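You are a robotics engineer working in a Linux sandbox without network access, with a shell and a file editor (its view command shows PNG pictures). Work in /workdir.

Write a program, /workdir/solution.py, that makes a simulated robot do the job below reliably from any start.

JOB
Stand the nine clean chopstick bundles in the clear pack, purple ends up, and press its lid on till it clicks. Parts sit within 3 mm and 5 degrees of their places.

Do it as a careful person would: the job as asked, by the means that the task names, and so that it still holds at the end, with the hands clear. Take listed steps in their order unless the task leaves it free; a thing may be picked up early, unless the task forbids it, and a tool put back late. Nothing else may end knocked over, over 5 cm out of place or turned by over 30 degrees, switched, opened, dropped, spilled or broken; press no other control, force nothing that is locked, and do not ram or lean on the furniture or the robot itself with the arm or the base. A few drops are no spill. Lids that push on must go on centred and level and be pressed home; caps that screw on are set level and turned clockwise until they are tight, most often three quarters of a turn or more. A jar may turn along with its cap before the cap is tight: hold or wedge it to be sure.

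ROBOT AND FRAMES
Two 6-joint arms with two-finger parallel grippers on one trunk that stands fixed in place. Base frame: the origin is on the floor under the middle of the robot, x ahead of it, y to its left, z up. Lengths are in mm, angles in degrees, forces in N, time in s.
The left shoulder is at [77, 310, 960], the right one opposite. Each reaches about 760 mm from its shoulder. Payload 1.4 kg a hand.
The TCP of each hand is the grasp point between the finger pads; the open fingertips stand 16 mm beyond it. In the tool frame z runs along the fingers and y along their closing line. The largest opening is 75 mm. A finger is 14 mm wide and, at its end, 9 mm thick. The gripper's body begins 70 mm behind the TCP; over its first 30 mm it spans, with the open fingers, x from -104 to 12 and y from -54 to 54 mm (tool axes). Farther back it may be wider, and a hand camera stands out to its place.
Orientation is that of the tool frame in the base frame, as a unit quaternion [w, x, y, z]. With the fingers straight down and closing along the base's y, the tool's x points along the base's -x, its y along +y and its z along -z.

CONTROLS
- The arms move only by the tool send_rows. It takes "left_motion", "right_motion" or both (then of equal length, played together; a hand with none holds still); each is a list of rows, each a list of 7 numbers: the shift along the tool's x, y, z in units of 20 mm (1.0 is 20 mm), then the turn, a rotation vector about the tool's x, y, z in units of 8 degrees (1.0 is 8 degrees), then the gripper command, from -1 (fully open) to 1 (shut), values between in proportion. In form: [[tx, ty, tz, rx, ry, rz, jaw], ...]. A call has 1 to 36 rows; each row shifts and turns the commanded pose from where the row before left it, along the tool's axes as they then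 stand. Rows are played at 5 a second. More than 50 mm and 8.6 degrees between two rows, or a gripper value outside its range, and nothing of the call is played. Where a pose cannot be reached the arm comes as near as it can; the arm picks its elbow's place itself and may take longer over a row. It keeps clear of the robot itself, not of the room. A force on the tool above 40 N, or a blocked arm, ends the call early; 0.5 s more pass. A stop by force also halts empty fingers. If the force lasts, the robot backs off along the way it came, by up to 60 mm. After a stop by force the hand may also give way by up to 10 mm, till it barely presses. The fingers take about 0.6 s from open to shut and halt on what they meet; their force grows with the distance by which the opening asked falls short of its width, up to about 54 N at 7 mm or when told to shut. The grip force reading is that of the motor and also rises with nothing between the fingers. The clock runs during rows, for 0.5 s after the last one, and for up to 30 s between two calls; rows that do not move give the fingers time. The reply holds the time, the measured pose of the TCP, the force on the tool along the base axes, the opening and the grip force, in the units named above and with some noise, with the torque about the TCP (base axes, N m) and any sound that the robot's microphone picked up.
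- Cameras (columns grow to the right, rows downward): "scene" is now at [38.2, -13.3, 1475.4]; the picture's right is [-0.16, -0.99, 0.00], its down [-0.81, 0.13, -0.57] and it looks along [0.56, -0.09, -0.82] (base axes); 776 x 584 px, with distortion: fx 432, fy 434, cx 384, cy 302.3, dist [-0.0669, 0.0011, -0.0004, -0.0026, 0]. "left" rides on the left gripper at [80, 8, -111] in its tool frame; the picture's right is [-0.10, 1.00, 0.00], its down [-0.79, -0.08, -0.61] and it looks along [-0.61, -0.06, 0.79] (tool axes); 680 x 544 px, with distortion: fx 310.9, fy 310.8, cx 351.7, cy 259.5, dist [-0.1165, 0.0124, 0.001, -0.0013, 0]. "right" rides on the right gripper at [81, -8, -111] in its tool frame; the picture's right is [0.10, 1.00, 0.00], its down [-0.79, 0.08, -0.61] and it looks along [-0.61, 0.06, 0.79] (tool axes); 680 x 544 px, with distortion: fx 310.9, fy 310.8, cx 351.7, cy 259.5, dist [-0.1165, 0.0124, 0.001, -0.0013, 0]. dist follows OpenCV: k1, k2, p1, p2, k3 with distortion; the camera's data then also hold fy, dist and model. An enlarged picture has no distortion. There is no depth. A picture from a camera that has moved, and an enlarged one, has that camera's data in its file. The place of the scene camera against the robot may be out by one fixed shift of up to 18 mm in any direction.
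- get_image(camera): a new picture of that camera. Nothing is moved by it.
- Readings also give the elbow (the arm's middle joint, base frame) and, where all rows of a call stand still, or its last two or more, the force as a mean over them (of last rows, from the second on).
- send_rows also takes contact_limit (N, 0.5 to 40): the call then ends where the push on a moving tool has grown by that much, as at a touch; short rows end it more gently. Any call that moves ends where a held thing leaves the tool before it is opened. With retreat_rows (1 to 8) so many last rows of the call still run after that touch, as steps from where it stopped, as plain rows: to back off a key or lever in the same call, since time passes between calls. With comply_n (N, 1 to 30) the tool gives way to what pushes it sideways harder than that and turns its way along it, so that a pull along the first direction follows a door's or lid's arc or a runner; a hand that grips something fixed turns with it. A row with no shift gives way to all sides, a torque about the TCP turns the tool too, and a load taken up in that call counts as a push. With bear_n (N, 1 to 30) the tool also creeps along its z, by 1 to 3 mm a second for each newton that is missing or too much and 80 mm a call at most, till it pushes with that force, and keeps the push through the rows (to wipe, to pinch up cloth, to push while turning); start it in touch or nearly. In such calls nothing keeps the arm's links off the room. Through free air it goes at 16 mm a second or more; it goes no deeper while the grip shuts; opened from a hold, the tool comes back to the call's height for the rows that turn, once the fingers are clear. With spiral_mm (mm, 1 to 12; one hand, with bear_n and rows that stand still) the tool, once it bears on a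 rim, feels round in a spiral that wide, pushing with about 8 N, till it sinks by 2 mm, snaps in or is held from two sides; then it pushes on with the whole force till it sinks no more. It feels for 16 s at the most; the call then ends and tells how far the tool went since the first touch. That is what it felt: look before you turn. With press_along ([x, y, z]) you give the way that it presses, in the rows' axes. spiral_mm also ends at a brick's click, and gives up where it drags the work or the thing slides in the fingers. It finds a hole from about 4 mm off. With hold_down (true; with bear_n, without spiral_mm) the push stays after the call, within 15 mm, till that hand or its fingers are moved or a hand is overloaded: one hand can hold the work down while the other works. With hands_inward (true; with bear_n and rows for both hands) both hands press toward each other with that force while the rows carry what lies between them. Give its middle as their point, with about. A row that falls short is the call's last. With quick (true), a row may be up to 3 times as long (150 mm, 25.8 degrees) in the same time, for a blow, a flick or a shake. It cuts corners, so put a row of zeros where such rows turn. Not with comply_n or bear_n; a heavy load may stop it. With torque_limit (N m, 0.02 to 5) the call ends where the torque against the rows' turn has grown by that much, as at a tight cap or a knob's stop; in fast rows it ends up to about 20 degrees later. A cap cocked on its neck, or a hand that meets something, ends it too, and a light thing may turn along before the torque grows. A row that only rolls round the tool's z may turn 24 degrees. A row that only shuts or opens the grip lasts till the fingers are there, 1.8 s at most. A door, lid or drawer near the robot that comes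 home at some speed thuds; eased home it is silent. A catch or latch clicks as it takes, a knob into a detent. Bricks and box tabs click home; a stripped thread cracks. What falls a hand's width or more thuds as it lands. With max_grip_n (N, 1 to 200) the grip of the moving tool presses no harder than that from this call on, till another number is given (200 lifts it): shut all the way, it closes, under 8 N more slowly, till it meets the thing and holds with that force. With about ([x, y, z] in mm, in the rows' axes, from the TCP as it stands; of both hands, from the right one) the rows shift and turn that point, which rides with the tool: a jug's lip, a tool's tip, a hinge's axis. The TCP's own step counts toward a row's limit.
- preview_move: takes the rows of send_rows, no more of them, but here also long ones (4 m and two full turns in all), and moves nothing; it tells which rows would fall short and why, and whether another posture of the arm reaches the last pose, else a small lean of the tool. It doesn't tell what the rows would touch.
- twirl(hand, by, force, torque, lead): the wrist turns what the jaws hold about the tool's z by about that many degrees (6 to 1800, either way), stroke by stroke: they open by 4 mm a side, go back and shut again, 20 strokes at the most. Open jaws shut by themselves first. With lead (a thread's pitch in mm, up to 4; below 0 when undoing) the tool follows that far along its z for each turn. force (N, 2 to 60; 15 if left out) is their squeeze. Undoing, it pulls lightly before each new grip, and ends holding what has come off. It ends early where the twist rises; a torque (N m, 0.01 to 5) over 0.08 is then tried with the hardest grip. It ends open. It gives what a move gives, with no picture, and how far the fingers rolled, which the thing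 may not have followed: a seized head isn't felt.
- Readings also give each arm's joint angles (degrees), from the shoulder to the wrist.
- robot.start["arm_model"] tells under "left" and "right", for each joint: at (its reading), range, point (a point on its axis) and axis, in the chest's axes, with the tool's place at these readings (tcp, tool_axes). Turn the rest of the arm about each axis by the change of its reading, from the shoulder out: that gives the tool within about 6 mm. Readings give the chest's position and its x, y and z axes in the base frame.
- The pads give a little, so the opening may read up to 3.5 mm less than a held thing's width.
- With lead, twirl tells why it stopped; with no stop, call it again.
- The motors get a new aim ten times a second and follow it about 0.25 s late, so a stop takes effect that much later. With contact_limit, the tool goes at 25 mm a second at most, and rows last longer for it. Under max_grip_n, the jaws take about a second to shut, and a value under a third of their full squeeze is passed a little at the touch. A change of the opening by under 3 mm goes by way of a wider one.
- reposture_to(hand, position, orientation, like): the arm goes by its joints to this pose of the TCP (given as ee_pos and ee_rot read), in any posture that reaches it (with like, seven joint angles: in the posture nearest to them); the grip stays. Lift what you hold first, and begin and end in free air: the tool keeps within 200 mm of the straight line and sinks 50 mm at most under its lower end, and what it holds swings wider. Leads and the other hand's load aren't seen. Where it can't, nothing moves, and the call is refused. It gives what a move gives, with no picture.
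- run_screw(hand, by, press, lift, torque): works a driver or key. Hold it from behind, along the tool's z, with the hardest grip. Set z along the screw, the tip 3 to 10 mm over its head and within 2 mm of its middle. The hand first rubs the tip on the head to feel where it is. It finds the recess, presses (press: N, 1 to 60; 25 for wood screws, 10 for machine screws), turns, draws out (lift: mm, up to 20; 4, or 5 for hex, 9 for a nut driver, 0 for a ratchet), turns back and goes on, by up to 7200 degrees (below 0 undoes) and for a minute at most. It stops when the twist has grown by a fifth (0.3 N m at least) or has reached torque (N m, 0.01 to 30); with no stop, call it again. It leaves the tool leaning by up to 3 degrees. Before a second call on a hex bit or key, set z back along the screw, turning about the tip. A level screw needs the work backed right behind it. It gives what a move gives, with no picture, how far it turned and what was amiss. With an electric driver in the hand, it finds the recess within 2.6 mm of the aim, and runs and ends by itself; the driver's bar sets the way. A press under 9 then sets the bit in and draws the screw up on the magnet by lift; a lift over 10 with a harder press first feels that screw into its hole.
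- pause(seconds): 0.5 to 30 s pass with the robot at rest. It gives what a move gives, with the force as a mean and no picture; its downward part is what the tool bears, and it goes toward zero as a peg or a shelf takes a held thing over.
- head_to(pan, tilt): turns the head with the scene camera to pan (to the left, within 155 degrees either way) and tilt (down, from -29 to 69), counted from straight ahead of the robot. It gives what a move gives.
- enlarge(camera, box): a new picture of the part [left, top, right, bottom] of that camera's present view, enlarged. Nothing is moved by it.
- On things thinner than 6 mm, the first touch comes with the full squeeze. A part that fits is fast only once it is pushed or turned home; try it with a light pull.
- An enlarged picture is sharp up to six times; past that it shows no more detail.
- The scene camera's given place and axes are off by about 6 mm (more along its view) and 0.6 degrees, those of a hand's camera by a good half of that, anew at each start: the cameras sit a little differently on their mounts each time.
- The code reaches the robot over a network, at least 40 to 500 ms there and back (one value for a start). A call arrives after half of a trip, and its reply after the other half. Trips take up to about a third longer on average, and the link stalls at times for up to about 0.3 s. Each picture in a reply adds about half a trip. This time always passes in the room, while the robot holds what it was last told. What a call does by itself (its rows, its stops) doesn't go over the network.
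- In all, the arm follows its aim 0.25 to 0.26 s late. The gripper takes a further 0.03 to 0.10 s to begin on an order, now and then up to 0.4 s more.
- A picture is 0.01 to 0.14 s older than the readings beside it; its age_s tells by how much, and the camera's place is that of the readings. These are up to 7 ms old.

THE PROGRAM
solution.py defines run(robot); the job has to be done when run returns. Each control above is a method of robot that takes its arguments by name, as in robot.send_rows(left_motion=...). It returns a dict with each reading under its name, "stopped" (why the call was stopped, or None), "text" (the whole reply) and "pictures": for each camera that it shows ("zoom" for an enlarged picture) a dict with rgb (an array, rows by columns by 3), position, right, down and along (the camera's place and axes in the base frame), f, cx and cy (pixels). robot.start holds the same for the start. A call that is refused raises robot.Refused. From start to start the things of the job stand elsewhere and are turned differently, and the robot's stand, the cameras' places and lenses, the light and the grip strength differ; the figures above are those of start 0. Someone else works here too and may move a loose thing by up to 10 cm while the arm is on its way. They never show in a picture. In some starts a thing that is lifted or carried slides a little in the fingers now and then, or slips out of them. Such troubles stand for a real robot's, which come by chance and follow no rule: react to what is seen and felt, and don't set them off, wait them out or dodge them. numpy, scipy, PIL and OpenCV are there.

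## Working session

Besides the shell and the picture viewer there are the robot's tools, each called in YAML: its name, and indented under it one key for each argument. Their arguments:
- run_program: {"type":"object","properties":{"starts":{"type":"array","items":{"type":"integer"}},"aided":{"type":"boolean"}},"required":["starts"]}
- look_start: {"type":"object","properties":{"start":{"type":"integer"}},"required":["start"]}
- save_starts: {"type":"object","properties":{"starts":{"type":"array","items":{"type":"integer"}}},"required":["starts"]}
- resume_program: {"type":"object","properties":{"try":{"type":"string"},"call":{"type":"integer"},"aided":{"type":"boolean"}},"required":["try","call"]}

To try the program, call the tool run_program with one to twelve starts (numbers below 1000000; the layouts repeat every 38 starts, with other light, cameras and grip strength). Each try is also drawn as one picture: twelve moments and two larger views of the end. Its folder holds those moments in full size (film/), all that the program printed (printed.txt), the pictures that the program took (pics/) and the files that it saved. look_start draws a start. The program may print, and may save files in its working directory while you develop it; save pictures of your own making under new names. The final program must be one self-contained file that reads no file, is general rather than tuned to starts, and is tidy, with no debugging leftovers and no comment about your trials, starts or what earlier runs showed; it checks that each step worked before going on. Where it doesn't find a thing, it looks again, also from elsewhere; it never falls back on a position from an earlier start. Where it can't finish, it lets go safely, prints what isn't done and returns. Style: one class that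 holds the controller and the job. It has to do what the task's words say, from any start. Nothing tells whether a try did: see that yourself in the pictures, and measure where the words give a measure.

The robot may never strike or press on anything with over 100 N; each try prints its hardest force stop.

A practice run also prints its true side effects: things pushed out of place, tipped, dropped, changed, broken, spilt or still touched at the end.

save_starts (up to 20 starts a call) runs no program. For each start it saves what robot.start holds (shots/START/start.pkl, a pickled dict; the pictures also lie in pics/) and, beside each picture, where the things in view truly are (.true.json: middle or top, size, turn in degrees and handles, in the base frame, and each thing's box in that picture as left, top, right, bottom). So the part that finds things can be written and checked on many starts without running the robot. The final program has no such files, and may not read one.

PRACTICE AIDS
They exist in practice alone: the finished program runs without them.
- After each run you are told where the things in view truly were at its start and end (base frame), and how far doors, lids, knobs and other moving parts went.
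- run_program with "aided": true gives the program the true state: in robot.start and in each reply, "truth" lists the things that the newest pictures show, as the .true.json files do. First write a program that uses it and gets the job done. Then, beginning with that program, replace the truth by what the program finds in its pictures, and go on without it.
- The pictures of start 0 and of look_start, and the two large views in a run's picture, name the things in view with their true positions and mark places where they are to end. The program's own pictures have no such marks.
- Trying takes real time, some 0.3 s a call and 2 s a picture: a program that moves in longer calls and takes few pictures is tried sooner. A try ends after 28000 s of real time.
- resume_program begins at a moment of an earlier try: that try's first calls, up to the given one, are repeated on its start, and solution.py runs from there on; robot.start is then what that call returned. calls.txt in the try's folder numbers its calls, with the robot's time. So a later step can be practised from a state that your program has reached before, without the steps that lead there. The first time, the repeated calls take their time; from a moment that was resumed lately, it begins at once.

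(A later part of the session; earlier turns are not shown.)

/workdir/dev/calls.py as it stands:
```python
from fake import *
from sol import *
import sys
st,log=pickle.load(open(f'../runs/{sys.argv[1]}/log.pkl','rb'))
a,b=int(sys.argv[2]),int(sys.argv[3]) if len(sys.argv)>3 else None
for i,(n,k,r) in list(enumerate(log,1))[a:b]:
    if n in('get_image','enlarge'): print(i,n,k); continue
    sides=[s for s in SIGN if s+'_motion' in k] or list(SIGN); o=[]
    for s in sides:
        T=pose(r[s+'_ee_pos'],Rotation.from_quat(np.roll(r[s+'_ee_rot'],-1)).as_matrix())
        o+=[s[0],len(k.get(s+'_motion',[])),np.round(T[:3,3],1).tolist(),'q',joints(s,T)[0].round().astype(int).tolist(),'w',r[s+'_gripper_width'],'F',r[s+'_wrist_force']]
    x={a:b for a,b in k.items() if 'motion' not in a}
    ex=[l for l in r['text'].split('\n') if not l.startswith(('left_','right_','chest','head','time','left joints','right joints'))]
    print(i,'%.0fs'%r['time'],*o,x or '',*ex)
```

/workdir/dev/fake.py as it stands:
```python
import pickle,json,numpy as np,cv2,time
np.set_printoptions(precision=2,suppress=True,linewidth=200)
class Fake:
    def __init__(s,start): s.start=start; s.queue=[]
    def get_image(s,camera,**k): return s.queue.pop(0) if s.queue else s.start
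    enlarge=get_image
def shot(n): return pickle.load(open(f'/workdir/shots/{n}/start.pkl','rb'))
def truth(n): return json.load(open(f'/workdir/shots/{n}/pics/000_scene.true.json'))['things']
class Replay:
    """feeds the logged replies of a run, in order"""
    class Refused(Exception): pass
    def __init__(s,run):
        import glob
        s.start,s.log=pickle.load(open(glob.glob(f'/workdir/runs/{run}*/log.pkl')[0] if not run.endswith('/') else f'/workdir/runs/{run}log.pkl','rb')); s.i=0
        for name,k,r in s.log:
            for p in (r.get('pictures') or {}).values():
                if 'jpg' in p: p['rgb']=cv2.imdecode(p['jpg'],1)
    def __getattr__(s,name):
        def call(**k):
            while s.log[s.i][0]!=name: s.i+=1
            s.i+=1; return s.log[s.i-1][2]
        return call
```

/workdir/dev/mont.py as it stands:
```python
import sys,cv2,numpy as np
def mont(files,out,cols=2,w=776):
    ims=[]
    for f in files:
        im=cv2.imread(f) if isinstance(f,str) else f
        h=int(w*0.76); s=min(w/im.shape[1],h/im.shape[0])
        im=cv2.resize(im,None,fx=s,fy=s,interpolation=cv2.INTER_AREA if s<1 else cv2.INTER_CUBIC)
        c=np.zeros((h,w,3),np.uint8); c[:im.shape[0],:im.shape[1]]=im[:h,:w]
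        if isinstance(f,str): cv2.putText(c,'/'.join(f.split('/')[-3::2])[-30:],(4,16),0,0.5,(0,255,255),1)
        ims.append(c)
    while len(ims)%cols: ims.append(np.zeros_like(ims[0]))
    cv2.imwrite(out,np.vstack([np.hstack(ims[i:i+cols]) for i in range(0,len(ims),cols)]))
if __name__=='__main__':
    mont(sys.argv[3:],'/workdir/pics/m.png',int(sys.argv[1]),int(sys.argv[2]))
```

View /workdir/runs/036_start238/film.png

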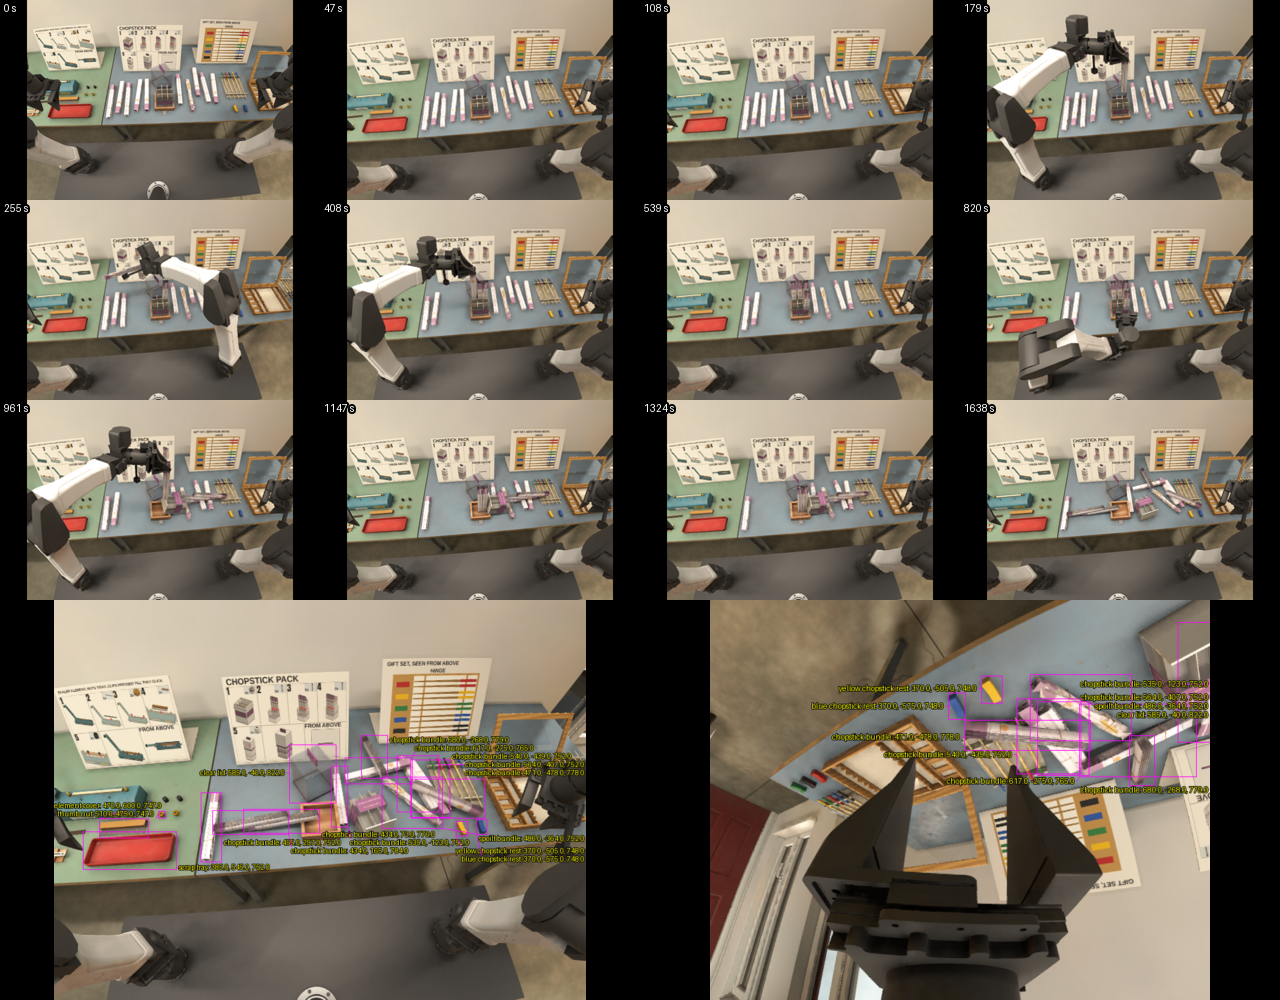

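```bash
cd /workdir/dev; export OMP_NUM_THREADS=1; R=../runs/036_start238; ls $R | tr '\n' ' ' | cut -c1-900; echo; python3 mont.py 2 900 $R/o_195.jpg $R/o_197.jpg $R/o_205.jpg $R/o_206.jpg; awk '$1<200' $R/notes.txt | cut -c1-160;  awk '$1>254' $R/notes.txt | grep -v "ck:" | cut -c1-160
```

```text
calls.txt film film.png log.pkl notes.txt o_005.jpg o_006.jpg o_007.jpg o_008.jpg o_009.jpg o_012.jpg o_014.jpg o_016.jpg o_018.jpg o_022.jpg o_024.jpg o_026.jpg o_028.jpg o_032.jpg o_042.jpg o_044.jpg o_051.jpg o_053.jpg o_061.jpg o_062.jpg o_083.jpg o_093.jpg o_095.jpg o_105.jpg o_107.jpg o_115.jpg o_116.jpg o_136.jpg o_146.jpg o_148.jpg o_157.jpg o_159.jpg o_166.jpg o_167.jpg o_188.jpg o_195.jpg o_197.jpg o_205.jpg o_206.jpg o_230.jpg o_233.jpg o_235.jpg o_237.jpg o_239.jpg o_243.jpg o_245.jpg o_247.jpg o_249.jpg o_254.jpg o_261.jpg o_264.jpg o_266.jpg o_268.jpg o_270.jpg o_274.jpg o_276.jpg o_278.jpg o_280.jpg o_284.jpg o_291.jpg o_294.jpg o_296.jpg o_298.jpg o_300.jpg o_304.jpg o_306.jpg o_308.jpg o_310.jpg o_314.jpg o_322.jpg o_324.jpg o_333.jpg o_335.jpg o_343.jpg o_344.jpg o_360.jpg o_361.jpg o_376.jpg o_377.jpg o_391.jpg o_392.jpg o_406.jpg o_407.jpg o_421.jpg o_422.jpg o_442.jp

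5 measure ['scene'] pack gr9 moved [ 9.6 -1.2 -0.  -0.   0.  -0. ]
8 measure ['scene', 'scene', 'scene'] ck:9|0:999|1:999|2:999|3:999|4:999|5:194|6:999|7:999|8:999|9:979
12 measure ['left'] ck:9|0:9|1:699|2:|3:799|4:999|6:|7:699|8:9|9:999
14 measure ['left'] ck:9|0:9|1:899|2:|3:899|4:599|6:|7:999|8:|9:759
16 measure ['left'] ck:9|0:8|1:999|2:|3:998|4:97|6:|7:999|8:|9:
18 measure ['left'] ck:9|0:87|1:99|2:|3:|4:|6:|7:99|8:9|9:
22 measure ['right'] ck:9|0:99|1:9|2:999|3:599|4:6|6:999|7:999|8:999|9:9
24 measure ['right'] ck:9|0:999|1:9|2:999|3:|4:|6:99|7:|8:999|9:
26 measure ['right'] ck:9|0:999|1:|2:999|3:|4:|6:998|7:|8:|9:
28 measure ['right'] ck:9|0:999|1:9|2:99|3:|4:|6:|7:89|8:|9:9
29 measure ['scene', 'left', 'left', 'left', 'left', 'right', 'right', 'right', 'right'] lid co9 fa9 ne9 ta7 moved [-0.8  0.2 -0.2 -0.1  0.1  2. ]
29     lid lid [150.1  11.   -0.3] z [  0.   0. 100.]
29     bundle 5 spoilt [  48.3 -171.2   12.3] z [-100.    0.   -0.]
29 surveyed 9 + 0
32 measure ['left'] ck:9|0:|1:999|2:|3:999|4:99|6:|7:999|8:|9:9|id:
44 measure ['right', 'scene'] bundle 1 ba9 cu9 to9 moved [ 0.2  0.1  0.7  0.1 -0.2  0. ]
53 measure ['left', 'scene'] bundle 1 ba8 bo9 cu8 to8 moved [-2.   3.4 -5.6 -0.2 -0.8  0.1]
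62 measure ['left', 'scene'] bundle 1 ba8 bo8 cu5 fo9 moved [-2.1 -1.7 -0.2 -0.1  1.2  0.2]
83 measure ['left'] ck:|0:|2:|3:999|4:99|6:|7:99|8:|9:998|id:999
95 measure ['right', 'scene'] bundle 7 ba9 cu9 moved [ 0.5  0.  -0.6  0.  -0.5  0. ]
107 measure ['left', 'scene'] bundle 7 ba8 cu8 moved [-0.3  2.2 -3.9 -0.8 -0.2  0. ]
116 measure ['left', 'scene'] bundle 7 ba7 bo9 cu8 fo9 moved [-1.8 -3.8  0.6  1.3  0.8 -0.1]
136 measure ['left'] ck:|0:|2:|3:999|4:99|6:|8:|9:999|id:996
148 measure ['right', 'scene'] bundle 3 ba8 cu6 to9 moved [-1.6 -0.1  0.4  0.4  0.  -0.1]
159 measure ['left', 'scene'] bundle 3 ba9 bo0 cu9 to9 moved [-2.7  5.8  2.1 -1.5 -1.2 -0. ]
167 measure ['left', 'scene'] bundle 3 ba8 bo9 cu8 fo9 moved [-0.7 -1.5  0.3  0.7  0.3  0.1]
188 measure ['right'] ck:|0:999|2:979|4:|6:9|8:99|9:|id:99
197 measure ['left', 'scene'] bundle 2 ba6 cu1 moved [-1.2  0.2  1.3  0.3 -0.5  0. ]
197 measure ['left', 'scene'] bundle 2 ba8 cu1 moved [-1.6 -0.4  1.5 -0.7 -0.6 -0.1]
281 measure ['scene', 'left', 'left', 'left', 'left', 'right', 'right', 'right', 'right'] bundle 1 ba4 cu3 si1 moved [-3.4 -1.1  5.5 -0.2  0.2  0.7]
281     lid lid [150.2  10.9  -0.5] z [ -0.   0. 100.]
281     bundle 1 bundle [-36.1 -37.4 127.8] z [ 6. 11. 99.]
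281     bundle 5 spoilt [  48.4 -171.2   12.2] z [-100.    0.   -0.]
281 surveyed 6 + 3
311 measure ['scene', 'left', 'left', 'left', 'left', 'right', 'right', 'right', 'right'] bundle 1 ba4 cu5 si0 moved [-0.4  0.3  4.  -0.5  1.3  1. ]
311     lid lid [150.2  10.8  -0.5] z [ -0.   0. 100.]
311     bundle 1 bundle [-40.9 -29.7 131.8] z [  9.  -2. 100.]
311     bundle 5 spoilt [  48.3 -171.2   12.2] z [-100.    0.   -0.]
311 surveyed 6 + 3
324 measure ['right', 'scene'] bundle 1 ba9 to9 moved [ 0.1 -0.3 -2.  -0.7  1.  -0. ]
335 measure ['left', 'scene'] bundle 1 ba8 bo5 cu7 to9 moved [ 0.5 -3.7  3.6  0.8  0.4  0. ]
344 measure ['left', 'scene'] bundle 1 ba9 bo8 cu7 fo9 moved [-0.2  0.7  0.7 -0.   0.   0. ]
361 measure ['left', 'scene'] bundle 1 ba8 bo9 cu6 fo9 moved [ 0.4  0.4 -0.7 -0.  -0.2  0. ]
377 measure ['left', 'scene'] bundle 1 ba9 bo9 cu8 fo9 moved [ 0.1 -0.   0.3  0.  -0.  -0. ]
392 measure ['left', 'scene'] bundle 1 ba6 bo9 cu7 fo9 moved [ 0.1  0.3 -0.3 -0.1 -0.   0. ]
407 measure ['left', 'scene'] bundle 1 ba9 bo9 cu6 fo9 moved [ 0.1 -0.  -0.1  0.1 -0.  -0. ]
422 measure ['left', 'scene'] bundle 1 ba8 bo9 cu6 fo9 moved [ 0.1 -0.  -0.1 -0.  -0.   0. ]
454 measure ['right', 'scene'] bundle 4 ba9 cu9 moved [ 0.3 -0.  -0.4  0.2 -0.3  0. ]
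464 measure ['left', 'scene'] bundle 4 ba7 bo2 cu6 moved [-0.6  3.  -1.6 -1.3 -0.2  0. ]
464 measure ['left', 'scene'] bundle 4 ba8 bo3 cu8 moved [-0.6  3.3 -1.8 -0.8 -0.2  0. ]
473 measure ['left', 'scene'] bundle 4 ba8 bo9 cu6 fo9 moved [ 0.2  0.5  0.2  1.8 -0.1 -0. ]
522 measure ['scene', 'left', 'left', 'left', 'left', 'right', 'right', 'right', 'right'] 1:281|2:354
522     lid lid [150.2  10.9  -0.5] z [ -0.   0. 100.]
522     bundle 1 bundle [  43.3 -216.    82.4] z [-6. 93. 37.]
522     bundle 2 spoilt [  50.4 -188.4   12. ] z [-100.   -6.    0.]
522 surveyed 4 + 5
552 measure ['scene', 'left', 'left', 'left', 'left', 'right', 'right', 'right', 'right'] bundle 1 ba1 cu6 si2 moved [-3.9 -0.5 -1.6 -1.9 -0.5 -0.7]
552     lid lid [150.2  10.9  -0.5] z [ -0.   0. 100.]
552     bundle 1 bundle [  45.6 -210.2   75.2] z [-17.  85.  50.]
552     bundle 2 spoilt [  50.5 -188.3   12. ] z [-100.   -6.    0.]
552 surveyed 4 + 5
564 measure ['left', 'scene'] bundle 1 ba0 bo1 cu0 fo1 to3 moved [-0.2  0.9 -0.8  0.6  0.4 -0.1]
564 measure ['left', 'scene'] bundle 1 ba1 bo0 cu1 fo1 to2 moved [-0.3 15.2 -4.2 10.8 -5.1  0.9]
586 measure ['left', 'scene'] bundle 1 ba0 bo3 cu4 to1 moved [-0.5  4.   2.   1.6  0.6 -0.1]
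586 measure ['left', 'scene'] bundle 1 ba0 bo5 cu3 to1 moved [-0.   7.9 -6.5 -1.9  1.2 -0.2]
599 measure ['left', 'scene'] bundle 1 ba0 bo2 cu3 fo0 to0 moved [ 0.2  4.5 -0.8 -0.5 -0.   0. ]
599 measure ['left', 'scene'] bundle 1 ba0 bo0 cu2 fo6 to0 moved [  0.3  11.  -13.6   1.5   1.2  -0.2]
615 measure ['left', 'scene'] bundle 1 ba1 bo2 cu4 fo7 to0 moved [-0.1  0.9  0.2  6.9  1.  -0.1]
615 measure ['left', 'scene'] bundle 1 ba1 bo7 cu6 fo0 to0 moved [  0.2  -0.1 -12.6   8.2  -1.5   0.3]
630 measure ['left', 'scene'] bundle 1 ba1 bo3 cu0 fo0 to5 moved [-0.  -1.8  0.1  1.2 -0.6  0.1]
630 measure ['left', 'scene'] bundle 1 ba1 bo4 cu3 fo0 to5 moved [-0.1 -2.1  2.6  1.1 -0.8  0.2]
648 measure ['left', 'scene'] bundle 1 ba2 bo4 cu3 moved [ 0.  -1.4  0.   2.5  0.3 -0. ]
648 measure ['left', 'scene'] bundle 1 ba5 bo4 cu3 fo0 to0 moved [-0.3 22.7  6.4  2.5 -1.1  0.3]
662 measure ['left', 'scene'] bundle 1 ba2 bo4 cu2 moved [ 0.2  1.9 -1.4  3.5 -2.2  0.7]
662 measure ['left', 'scene'] bundle 1 ba0 bo1 cu3 moved [ -0.1  12.    0.8 -10.7   1.3  -0.5]
686 >>> Not done: 5 of nine bundles stand in the pack, and the lid is not home.
```

View /workdir/pics/m.png

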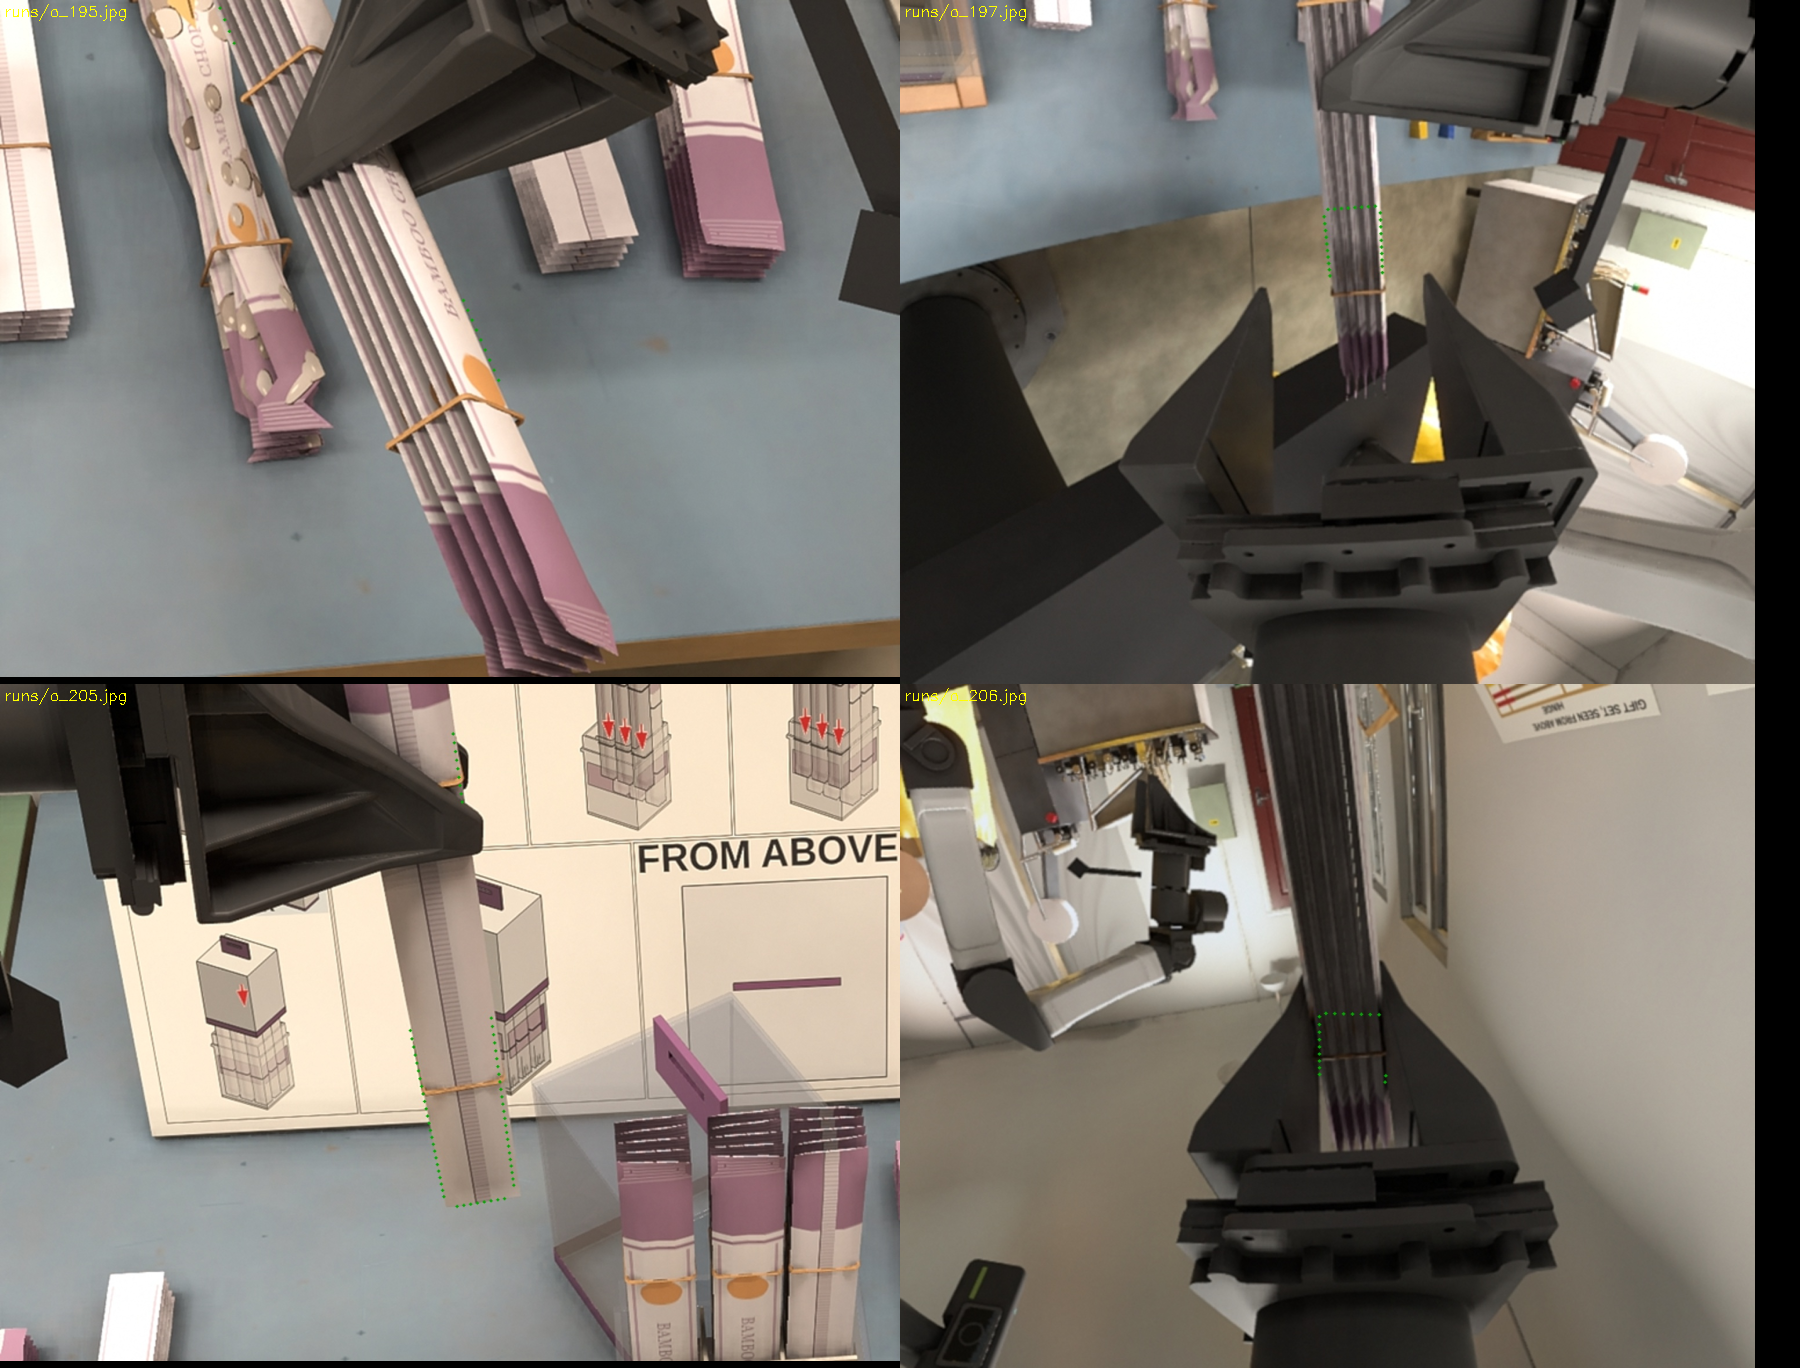

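```bash
cd /workdir/dev; export OMP_NUM_THREADS=1; R=../runs/036_start238; python3 mont.py 3 620 $R/o_230.jpg $R/o_249.jpg $R/o_254.jpg $R/o_314.jpg $R/o_322.jpg $R/o_343.jpg $R/o_360.jpg $R/o_421.jpg $R/o_442.jpg; python3 calls.py 036_start238 311 324 | cut -c1-200
```

```text
312 812s l 3 [250.5, 480.0, 1031.1] q [43, -9, 101, 69, -2, 9] w 37.4 F [0.9, -0.2, 0.3] 
313 820s l 28 [327.4, -70.5, 920.9] q [-73, 26, 130, -54, 64, -11] w 37.4 F [-0.3, 1.5, 0.1] 
314 get_image {'camera': 'left'}
315 823s l 4 [357.3, -82.3, 920.1] q [-69, 29, 126, -54, 58, -11] w 37.4 F [-0.3, 1.4, 0.8] 
316 824s l 1 [362.1, -78.7, 914.1] q [-68, 30, 126, -55, 58, -10] w 37.4 F [0.1, -0.4, 0.8] 
317 824s l 1 [363.8, -79.2, 914.9] q [-68, 30, 125, -54, 58, -10] w 37.4 F [-0.9, 0.8, -0.2] 
318 826s l 4 [389.3, -85.2, 915.2] q [-65, 33, 122, -55, 55, -9] w 37.4 F [-1.7, -0.2, 0.4] 
319 827s l 3 [390.0, -83.6, 915.3] q [-65, 33, 121, -55, 56, -8] w 25.0 F [-1.5, 1.5, -0.5] 
320 830s l 9 [391.2, -85.7, 1082.6] q [-64, 13, 104, -16, 54, -9] w 24.9 F [-1.3, 0.0, -0.1] 
321 834s l 10 [470.8, -163.3, 1048.2] q [-59, 36, 86, -30, 49, -22] w 24.9 F [-0.7, 0.6, -0.3] 
322 enlarge {'camera': 'scene', 'box': [375, 122, 516, 228]}
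323 840s r 22 [462.7, -239.1, 994.8] q [-16, 37, 89, 73, 69, 72] w 60.1 F [-0.3, 1.1, 0.1] 
324 get_image {'camera': 'right'}
```

View /workdir/pics/m.png

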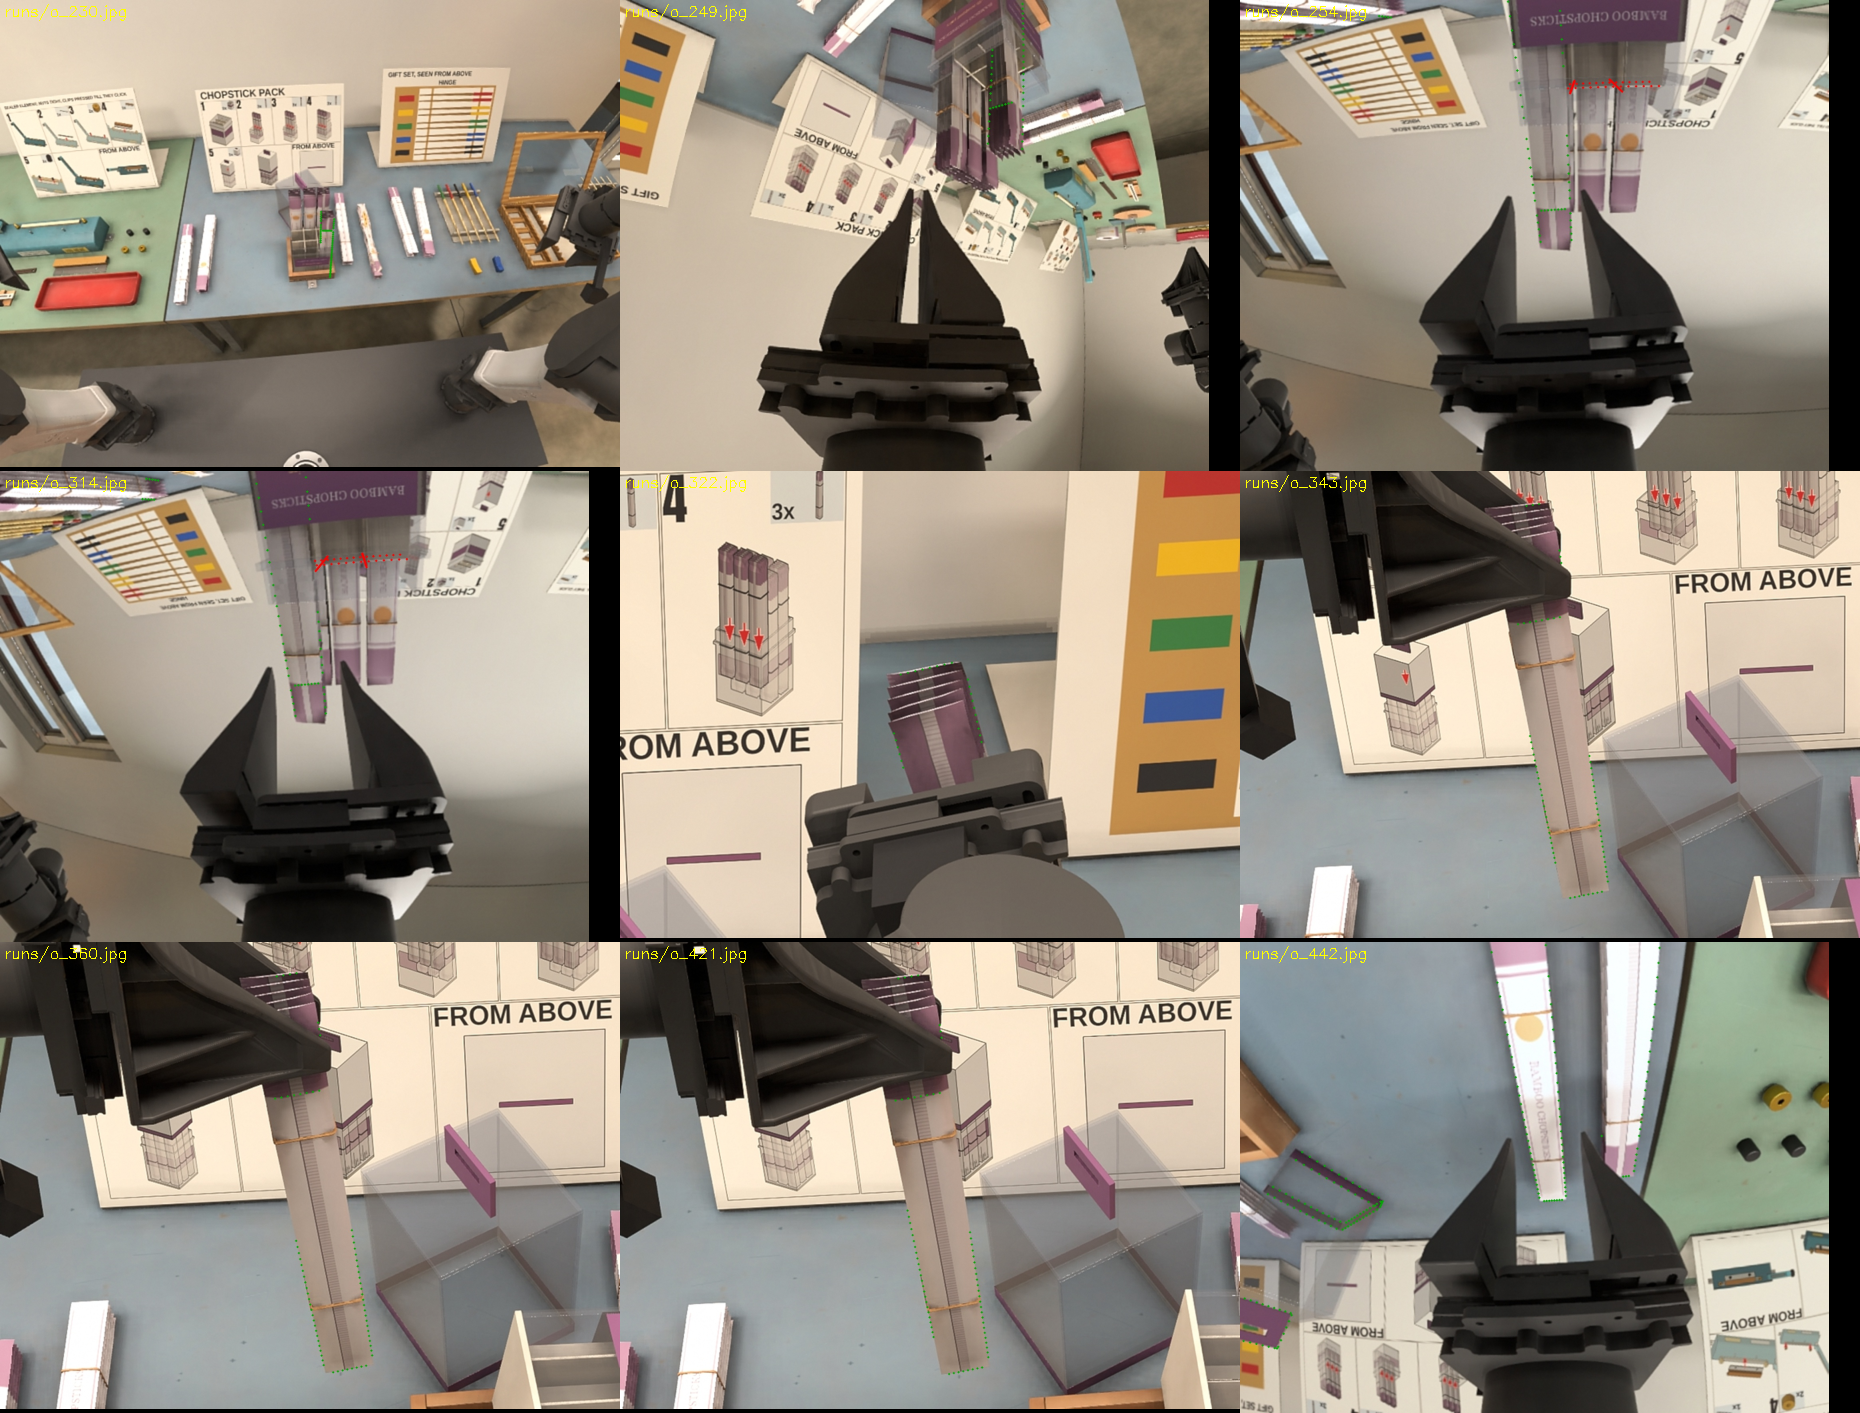

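```bash
cd /workdir/dev; export OMP_NUM_THREADS=1; python3 calls.py 036_start243 468 536 | cut -c1-150; awk '$1>455' ../runs/036_start243/notes.txt | cut -c1-160
```

```text
469 972s l 2 [420.7, -99.2, 1084.6] q [-34, 21, 88, 0, -56, 22] w 3.0 F [0.0, -1.3, 0.2] 
470 974s l 2 [420.8, -99.3, 1082.1] q [-34, 21, 89, 0, -56, 23] w 3.0 F [0.6, 0.3, 0.4] 
471 974s l 2 [420.6, -99.0, 1080.1] q [-34, 21, 89, 0, -56, 23] w 3.0 F [-0.2, -0.7, 0.1] 
472 975s l 2 [420.7, -98.7, 1076.2] q [-34, 21, 90, -1, -56, 23] w 3.0 F [-0.9, 0.7, -0.1] 
473 enlarge {'camera': 'scene', 'box': [330, 175, 519, 318]}
474 977s l 2 [420.9, -99.3, 1071.8] q [-34, 22, 90, -2, -56, 22] w 3.0 F [-0.8, 0.6, -0.6] 
475 978s l 2 [421.1, -100.6, 1068.4] q [-34, 22, 91, -3, -56, 22] w 3.0 F [-0.6, 0.4, -0.2] 
476 979s l 2 [420.4, -100.0, 1065.4] q [-34, 22, 91, -3, -56, 22] w 3.0 F [-0.2, 0.2, 0.0] 
477 980s l 2 [421.0, -101.0, 1058.0] q [-34, 22, 92, -5, -56, 22] w 3.0 F [0.9, 0.1, 0.4] 
478 981s l 2 [421.3, -101.5, 1057.8] q [-34, 22, 93, -5, -56, 22] w 3.0 F [-0.1, 0.5, 1.0] 
479 982s l 2 [421.1, -101.7, 1058.1] q [-34, 22, 93, -6, -56, 22] w 3.0 F [-1.0, 1.4, 2.0] 
480 983s l 2 [421.1, -101.8, 1058.1] q [-34, 22, 93, -7, -56, 21] w 3.0 F [1.3, 0.6, 3.5] 
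481 984s l 2 [421.4, -100.7, 1057.6] q [-34, 22, 93, -8, -57, 21] w 3.0 F [0.4, 2.2, 6.1] 
482 985s l 3 [420.0, -100.8, 1055.3] q [-34, 22, 93, -5, -56, 22] w 3.0 F [-1.0, 0.6, -0.6] 
483 987s l 7 [421.1, -102.4, 1084.2] q [-34, 22, 86, 4, -56, 22] w 3.0 F [0.6, 0.8, -0.4] 
484 988s l 2 [422.2, -102.8, 1084.7] q [-34, 22, 85, 3, -56, 22] w 3.0 F [0.6, -0.3, -0.4] 
485 989s l 2 [423.3, -101.8, 1081.7] q [-34, 22, 86, 2, -56, 23] w 3.0 F [0.0, -1.0, -0.2] 
486 990s l 2 [422.2, -101.7, 1070.7] q [-34, 22, 89, -1, -56, 22] w 3.0 F [1.1, -1.0, -0.2] 
487 enlarge {'camera': 'scene', 'box': [331, 177, 520, 319]}
488 992s l 2 [422.2, -101.8, 1069.0] q [-34, 22, 90, -2, -56, 22] w 3.0 F [1.3, 0.5, 0.6] 
489 993s l 2 [422.9, -101.7, 1066.0] q [-34, 22, 91, -3, -56, 22] w 3.0 F [-2.0, 0.3, -0.8] 
490 994s l 2 [420.4, -101.7, 1059.5] q [-34, 22, 92, -4, -56, 22] w 3.0 F [-0.6, 1.1, -0.9] 
491 995s l 2 [421.1, -101.1, 1059.9] q [-34, 22, 92, -4, -56, 22] w 3.0 F [0.9, -0.1, -0.4] 
492 996s l 2 [422.6, -101.9, 1058.3] q [-34, 23, 92, -5, -56, 22] w 3.0 F [-0.6, 0.4, 1.4] 
493 997s l 2 [422.2, -102.0, 1058.5] q [-34, 22, 92, -6, -56, 22] w 3.0 F [1.0, -0.1, 3.2] 
494 998s l 2 [422.4, -101.2, 1058.5] q [-34, 22, 93, -7, -57, 21] w 3.0 F [1.0, 0.3, 3.8] 
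495 999s l 3 [419.8, -100.4, 1056.0] q [-34, 22, 93, -5, -56, 22] w 3.0 F [0.2, 0.8, -1.2] 
496 1001s l 7 [421.9, -101.1, 1091.8] q [-34, 22, 84, 5, -56, 22] w 3.0 F [0.6, 0.4, -0.6] 
497 1002s l 2 [423.7, -101.9, 1094.3] q [-34, 22, 84, 4, -56, 22] w 3.0 F [2.4, -1.1, 0.6] 
498 1003s l 2 [422.5, -101.9, 1086.7] q [-34, 22, 86, 3, -56, 22] w 3.0 F [1.3, -0.5, 0.3] 
499 1004s l 2 [422.1, -101.5, 1081.3] q [-34, 22, 86, 2, -56, 22] w 3.0 F [0.4, 0.0, -0.4] 
500 1005s l 2 [422.3, -101.0, 1076.9] q [-34, 22, 88, 1, -56, 22] w 3.0 F [1.7, -0.3, -0.6] 
501 enlarge {'camera': 'scene', 'box': [330, 174, 520, 318]}
502 1006s l 2 [422.7, -101.4, 1074.7] q [-34, 22, 89, -1, -56, 22] w 3.0 F [1.1, -0.9, 1.0] 
503 1007s l 2 [420.9, -102.6, 1069.8] q [-34, 22, 90, -2, -56, 22] w 3.0 F [1.4, -0.8, 0.3] 
504 1008s l 2 [420.7, -102.7, 1066.2] q [-34, 22, 91, -3, -56, 22] w 3.0 F [0.0, 0.1, 0.0] 
505 1009s l 2 [420.4, -101.7, 1062.0] q [-34, 22, 91, -3, -56, 22] w 3.0 F [0.1, -0.4, -0.3] 
506 1010s l 2 [420.4, -102.5, 1061.3] q [-34, 22, 92, -4, -56, 22] w 3.0 F [-0.6, 0.1, 0.9] 
507 1011s l 2 [420.7, -101.9, 1057.4] q [-34, 22, 92, -5, -56, 22] w 3.0 F [0.4, 0.9, 0.2] 
508 1012s l 2 [420.1, -102.4, 1053.4] q [-34, 22, 93, -6, -56, 22] w 3.0 F [0.6, -0.1, 0.6] 
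509 1013s l 2 [421.6, -102.1, 1047.7] q [-34, 23, 93, -6, -56, 22] w 3.0 F [-0.2, -0.2, 0.2] 
510 1014s l 2 [421.6, -102.6, 1042.1] q [-34, 23, 94, -7, -56, 22] w 3.0 F [-0.3, 0.8, 0.5] 
511 1015s l 2 [422.0, -102.4, 1038.3] q [-34, 24, 94, -8, -56, 22] w 3.0 F [0.0, 0.4, 0.8] 
512 1016s l 3 [421.7, -102.7, 1038.3] q [-34, 24, 94, -8, -56, 22] w 34.4 F [0.2, 0.8, -0.3] 
513 1018s l 3 [422.2, -84.4, 1081.1] q [-32, 20, 88, 4, -58, 24] w 34.4 F [-0.2, 0.1, -0.7] 
514 1023s l 26 [261.3, 486.7, 1036.2] q [45, -11, 102, 65, -7, 11] w 34.4 F [0.5, -0.3, 0.4] 
515 1025s r 3 [256.3, -490.0, 1033.9] q [-44, -8, 99, 68, 2, -9] w 35.6 F [0.7, -0.3, 0.1] 
516 1030s r 21 [434.2, -111.5, 1066.6] q [22, 24, 57, 78, 21, -44] w 35.6 F [-0.1, -0.4, -0.6] 
517 1030s r 1 [435.8, -105.4, 1064.5] q [23, 24, 58, 76, 21, -44] w 35.6 F [1.9, 0.4, 2.2] 
518 1031s r 1 [433.3, -104.7, 1055.0] q [23, 24, 60, 75, 22, -43] w 35.6 F [-1.8, -0.8, -0.9] 
519 1032s r 1 [434.4, -105.7, 1059.6] q [23, 24, 59, 76, 22, -44] w 35.6 F [-2.2, -1.2, -0.9] 
520 1034s r 7 [433.3, -106.1, 1021.5] q [23, 21, 72, 66, 21, -43] w 35.6 F [2.5, 2.1, 1.7] 
521 1035s r 2 [433.6, -105.7, 1019.1] q [23, 20, 73, 64, 22, -43] w 35.6 F [-0.5, 0.1, 1.3]  heard: snap
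522 1036s r 2 [433.6, -105.3, 1018.7] q [23, 20, 74, 64, 21, -43] w 35.6 F [0.8, 0.1, 3.6] 
523 1037s r 2 [433.6, -105.7, 1018.3] q [23, 19, 75, 63, 21, -43] w 35.6 F [0.5, -1.2, 5.2] 
524 1038s r 2 [433.3, -105.0, 1018.3] q [23, 19, 76, 62, 22, -43] w 35.6 F [-0.3, -1.2, 6.3] 
525 1039s r 2 [433.5, -105.4, 1018.2] q [23, 18, 77, 61, 22, -43] w 35.6 F [-0.6, -2.0, 7.2] 
526 1040s r 2 [433.4, -105.6, 1018.1] q [23, 17, 78, 59, 22, -43] w 35.6 F [-1.4, -1.7, 7.8] 
527 1041s r 2 [433.2, -105.1, 1017.8] q [23, 16, 80, 58, 23, -43] w 35.6 F [-0.9, -1.9, 9.6] 
528 1042s r 2 [433.6, -105.4, 1017.2] q [22, 16, 81, 57, 23, -43] w 35.6 F [-1.0, -1.9, 10.7] 
529 1043s r 2 [433.8, -104.9, 1017.1] q [22, 15, 82, 55, 24, -43] w 35.6 F [-1.4, -2.5, 13.0] 
530 1044s r 2 [433.8, -105.3, 1016.8] q [22, 14, 84, 54, 24, -43] w 35.8 F [-2.6, -2.7, 13.7] 
531 1045s r 2 [434.0, -105.4, 1016.7] q [22, 13, 85, 53, 25, -43] w 35.8 F [-2.8, -3.0, 14.0] 
532 1046s r 2 [433.6, -105.2, 1016.6] q [22, 12, 87, 51, 25, -43] w 35.8 F [-3.5, -2.9, 16.4] 
533 1048s r 8 [432.1, -106.3, 1026.3] q [23, 19, 73, 65, 22, -44] w 35.9 F [-2.6, -1.1, -0.8] 
534 1050s r 6 [432.3, -106.1, 1081.5] q [23, 25, 52, 81, 22, -43] w 35.9 F [-1.6, -0.6, -1.8] 
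535 1055s r 21 [256.6, -489.5, 1034.1] q [-44, -8, 99, 69, 2, -9] w 35.9 F [1.0, -1.1, -0.2] 
536 enlarge {'camera': 'scene', 'box': [334, 194, 512, 328]}
473 measure ['scene'] lid ne9 ta9 moved [-1.1  0.6  0.3  0.2 -0.1 -0.1]
487 measure ['scene'] lid ne9 ta9 moved [-0.4 -0.5 -0.9  0.2 -0.  -0.1]
501 measure ['scene'] lid ne9 ta9 moved [-0.4  0.7  0.3  0.1 -0.1 -0. ]
536 measure ['scene'] lid ne9 ta9 moved [-0.2  0.1 -0.6 -0.1 -0.2 -0.2]
536 >>> Done: nine bundles stand in the pack and the lid has clicked home.
```

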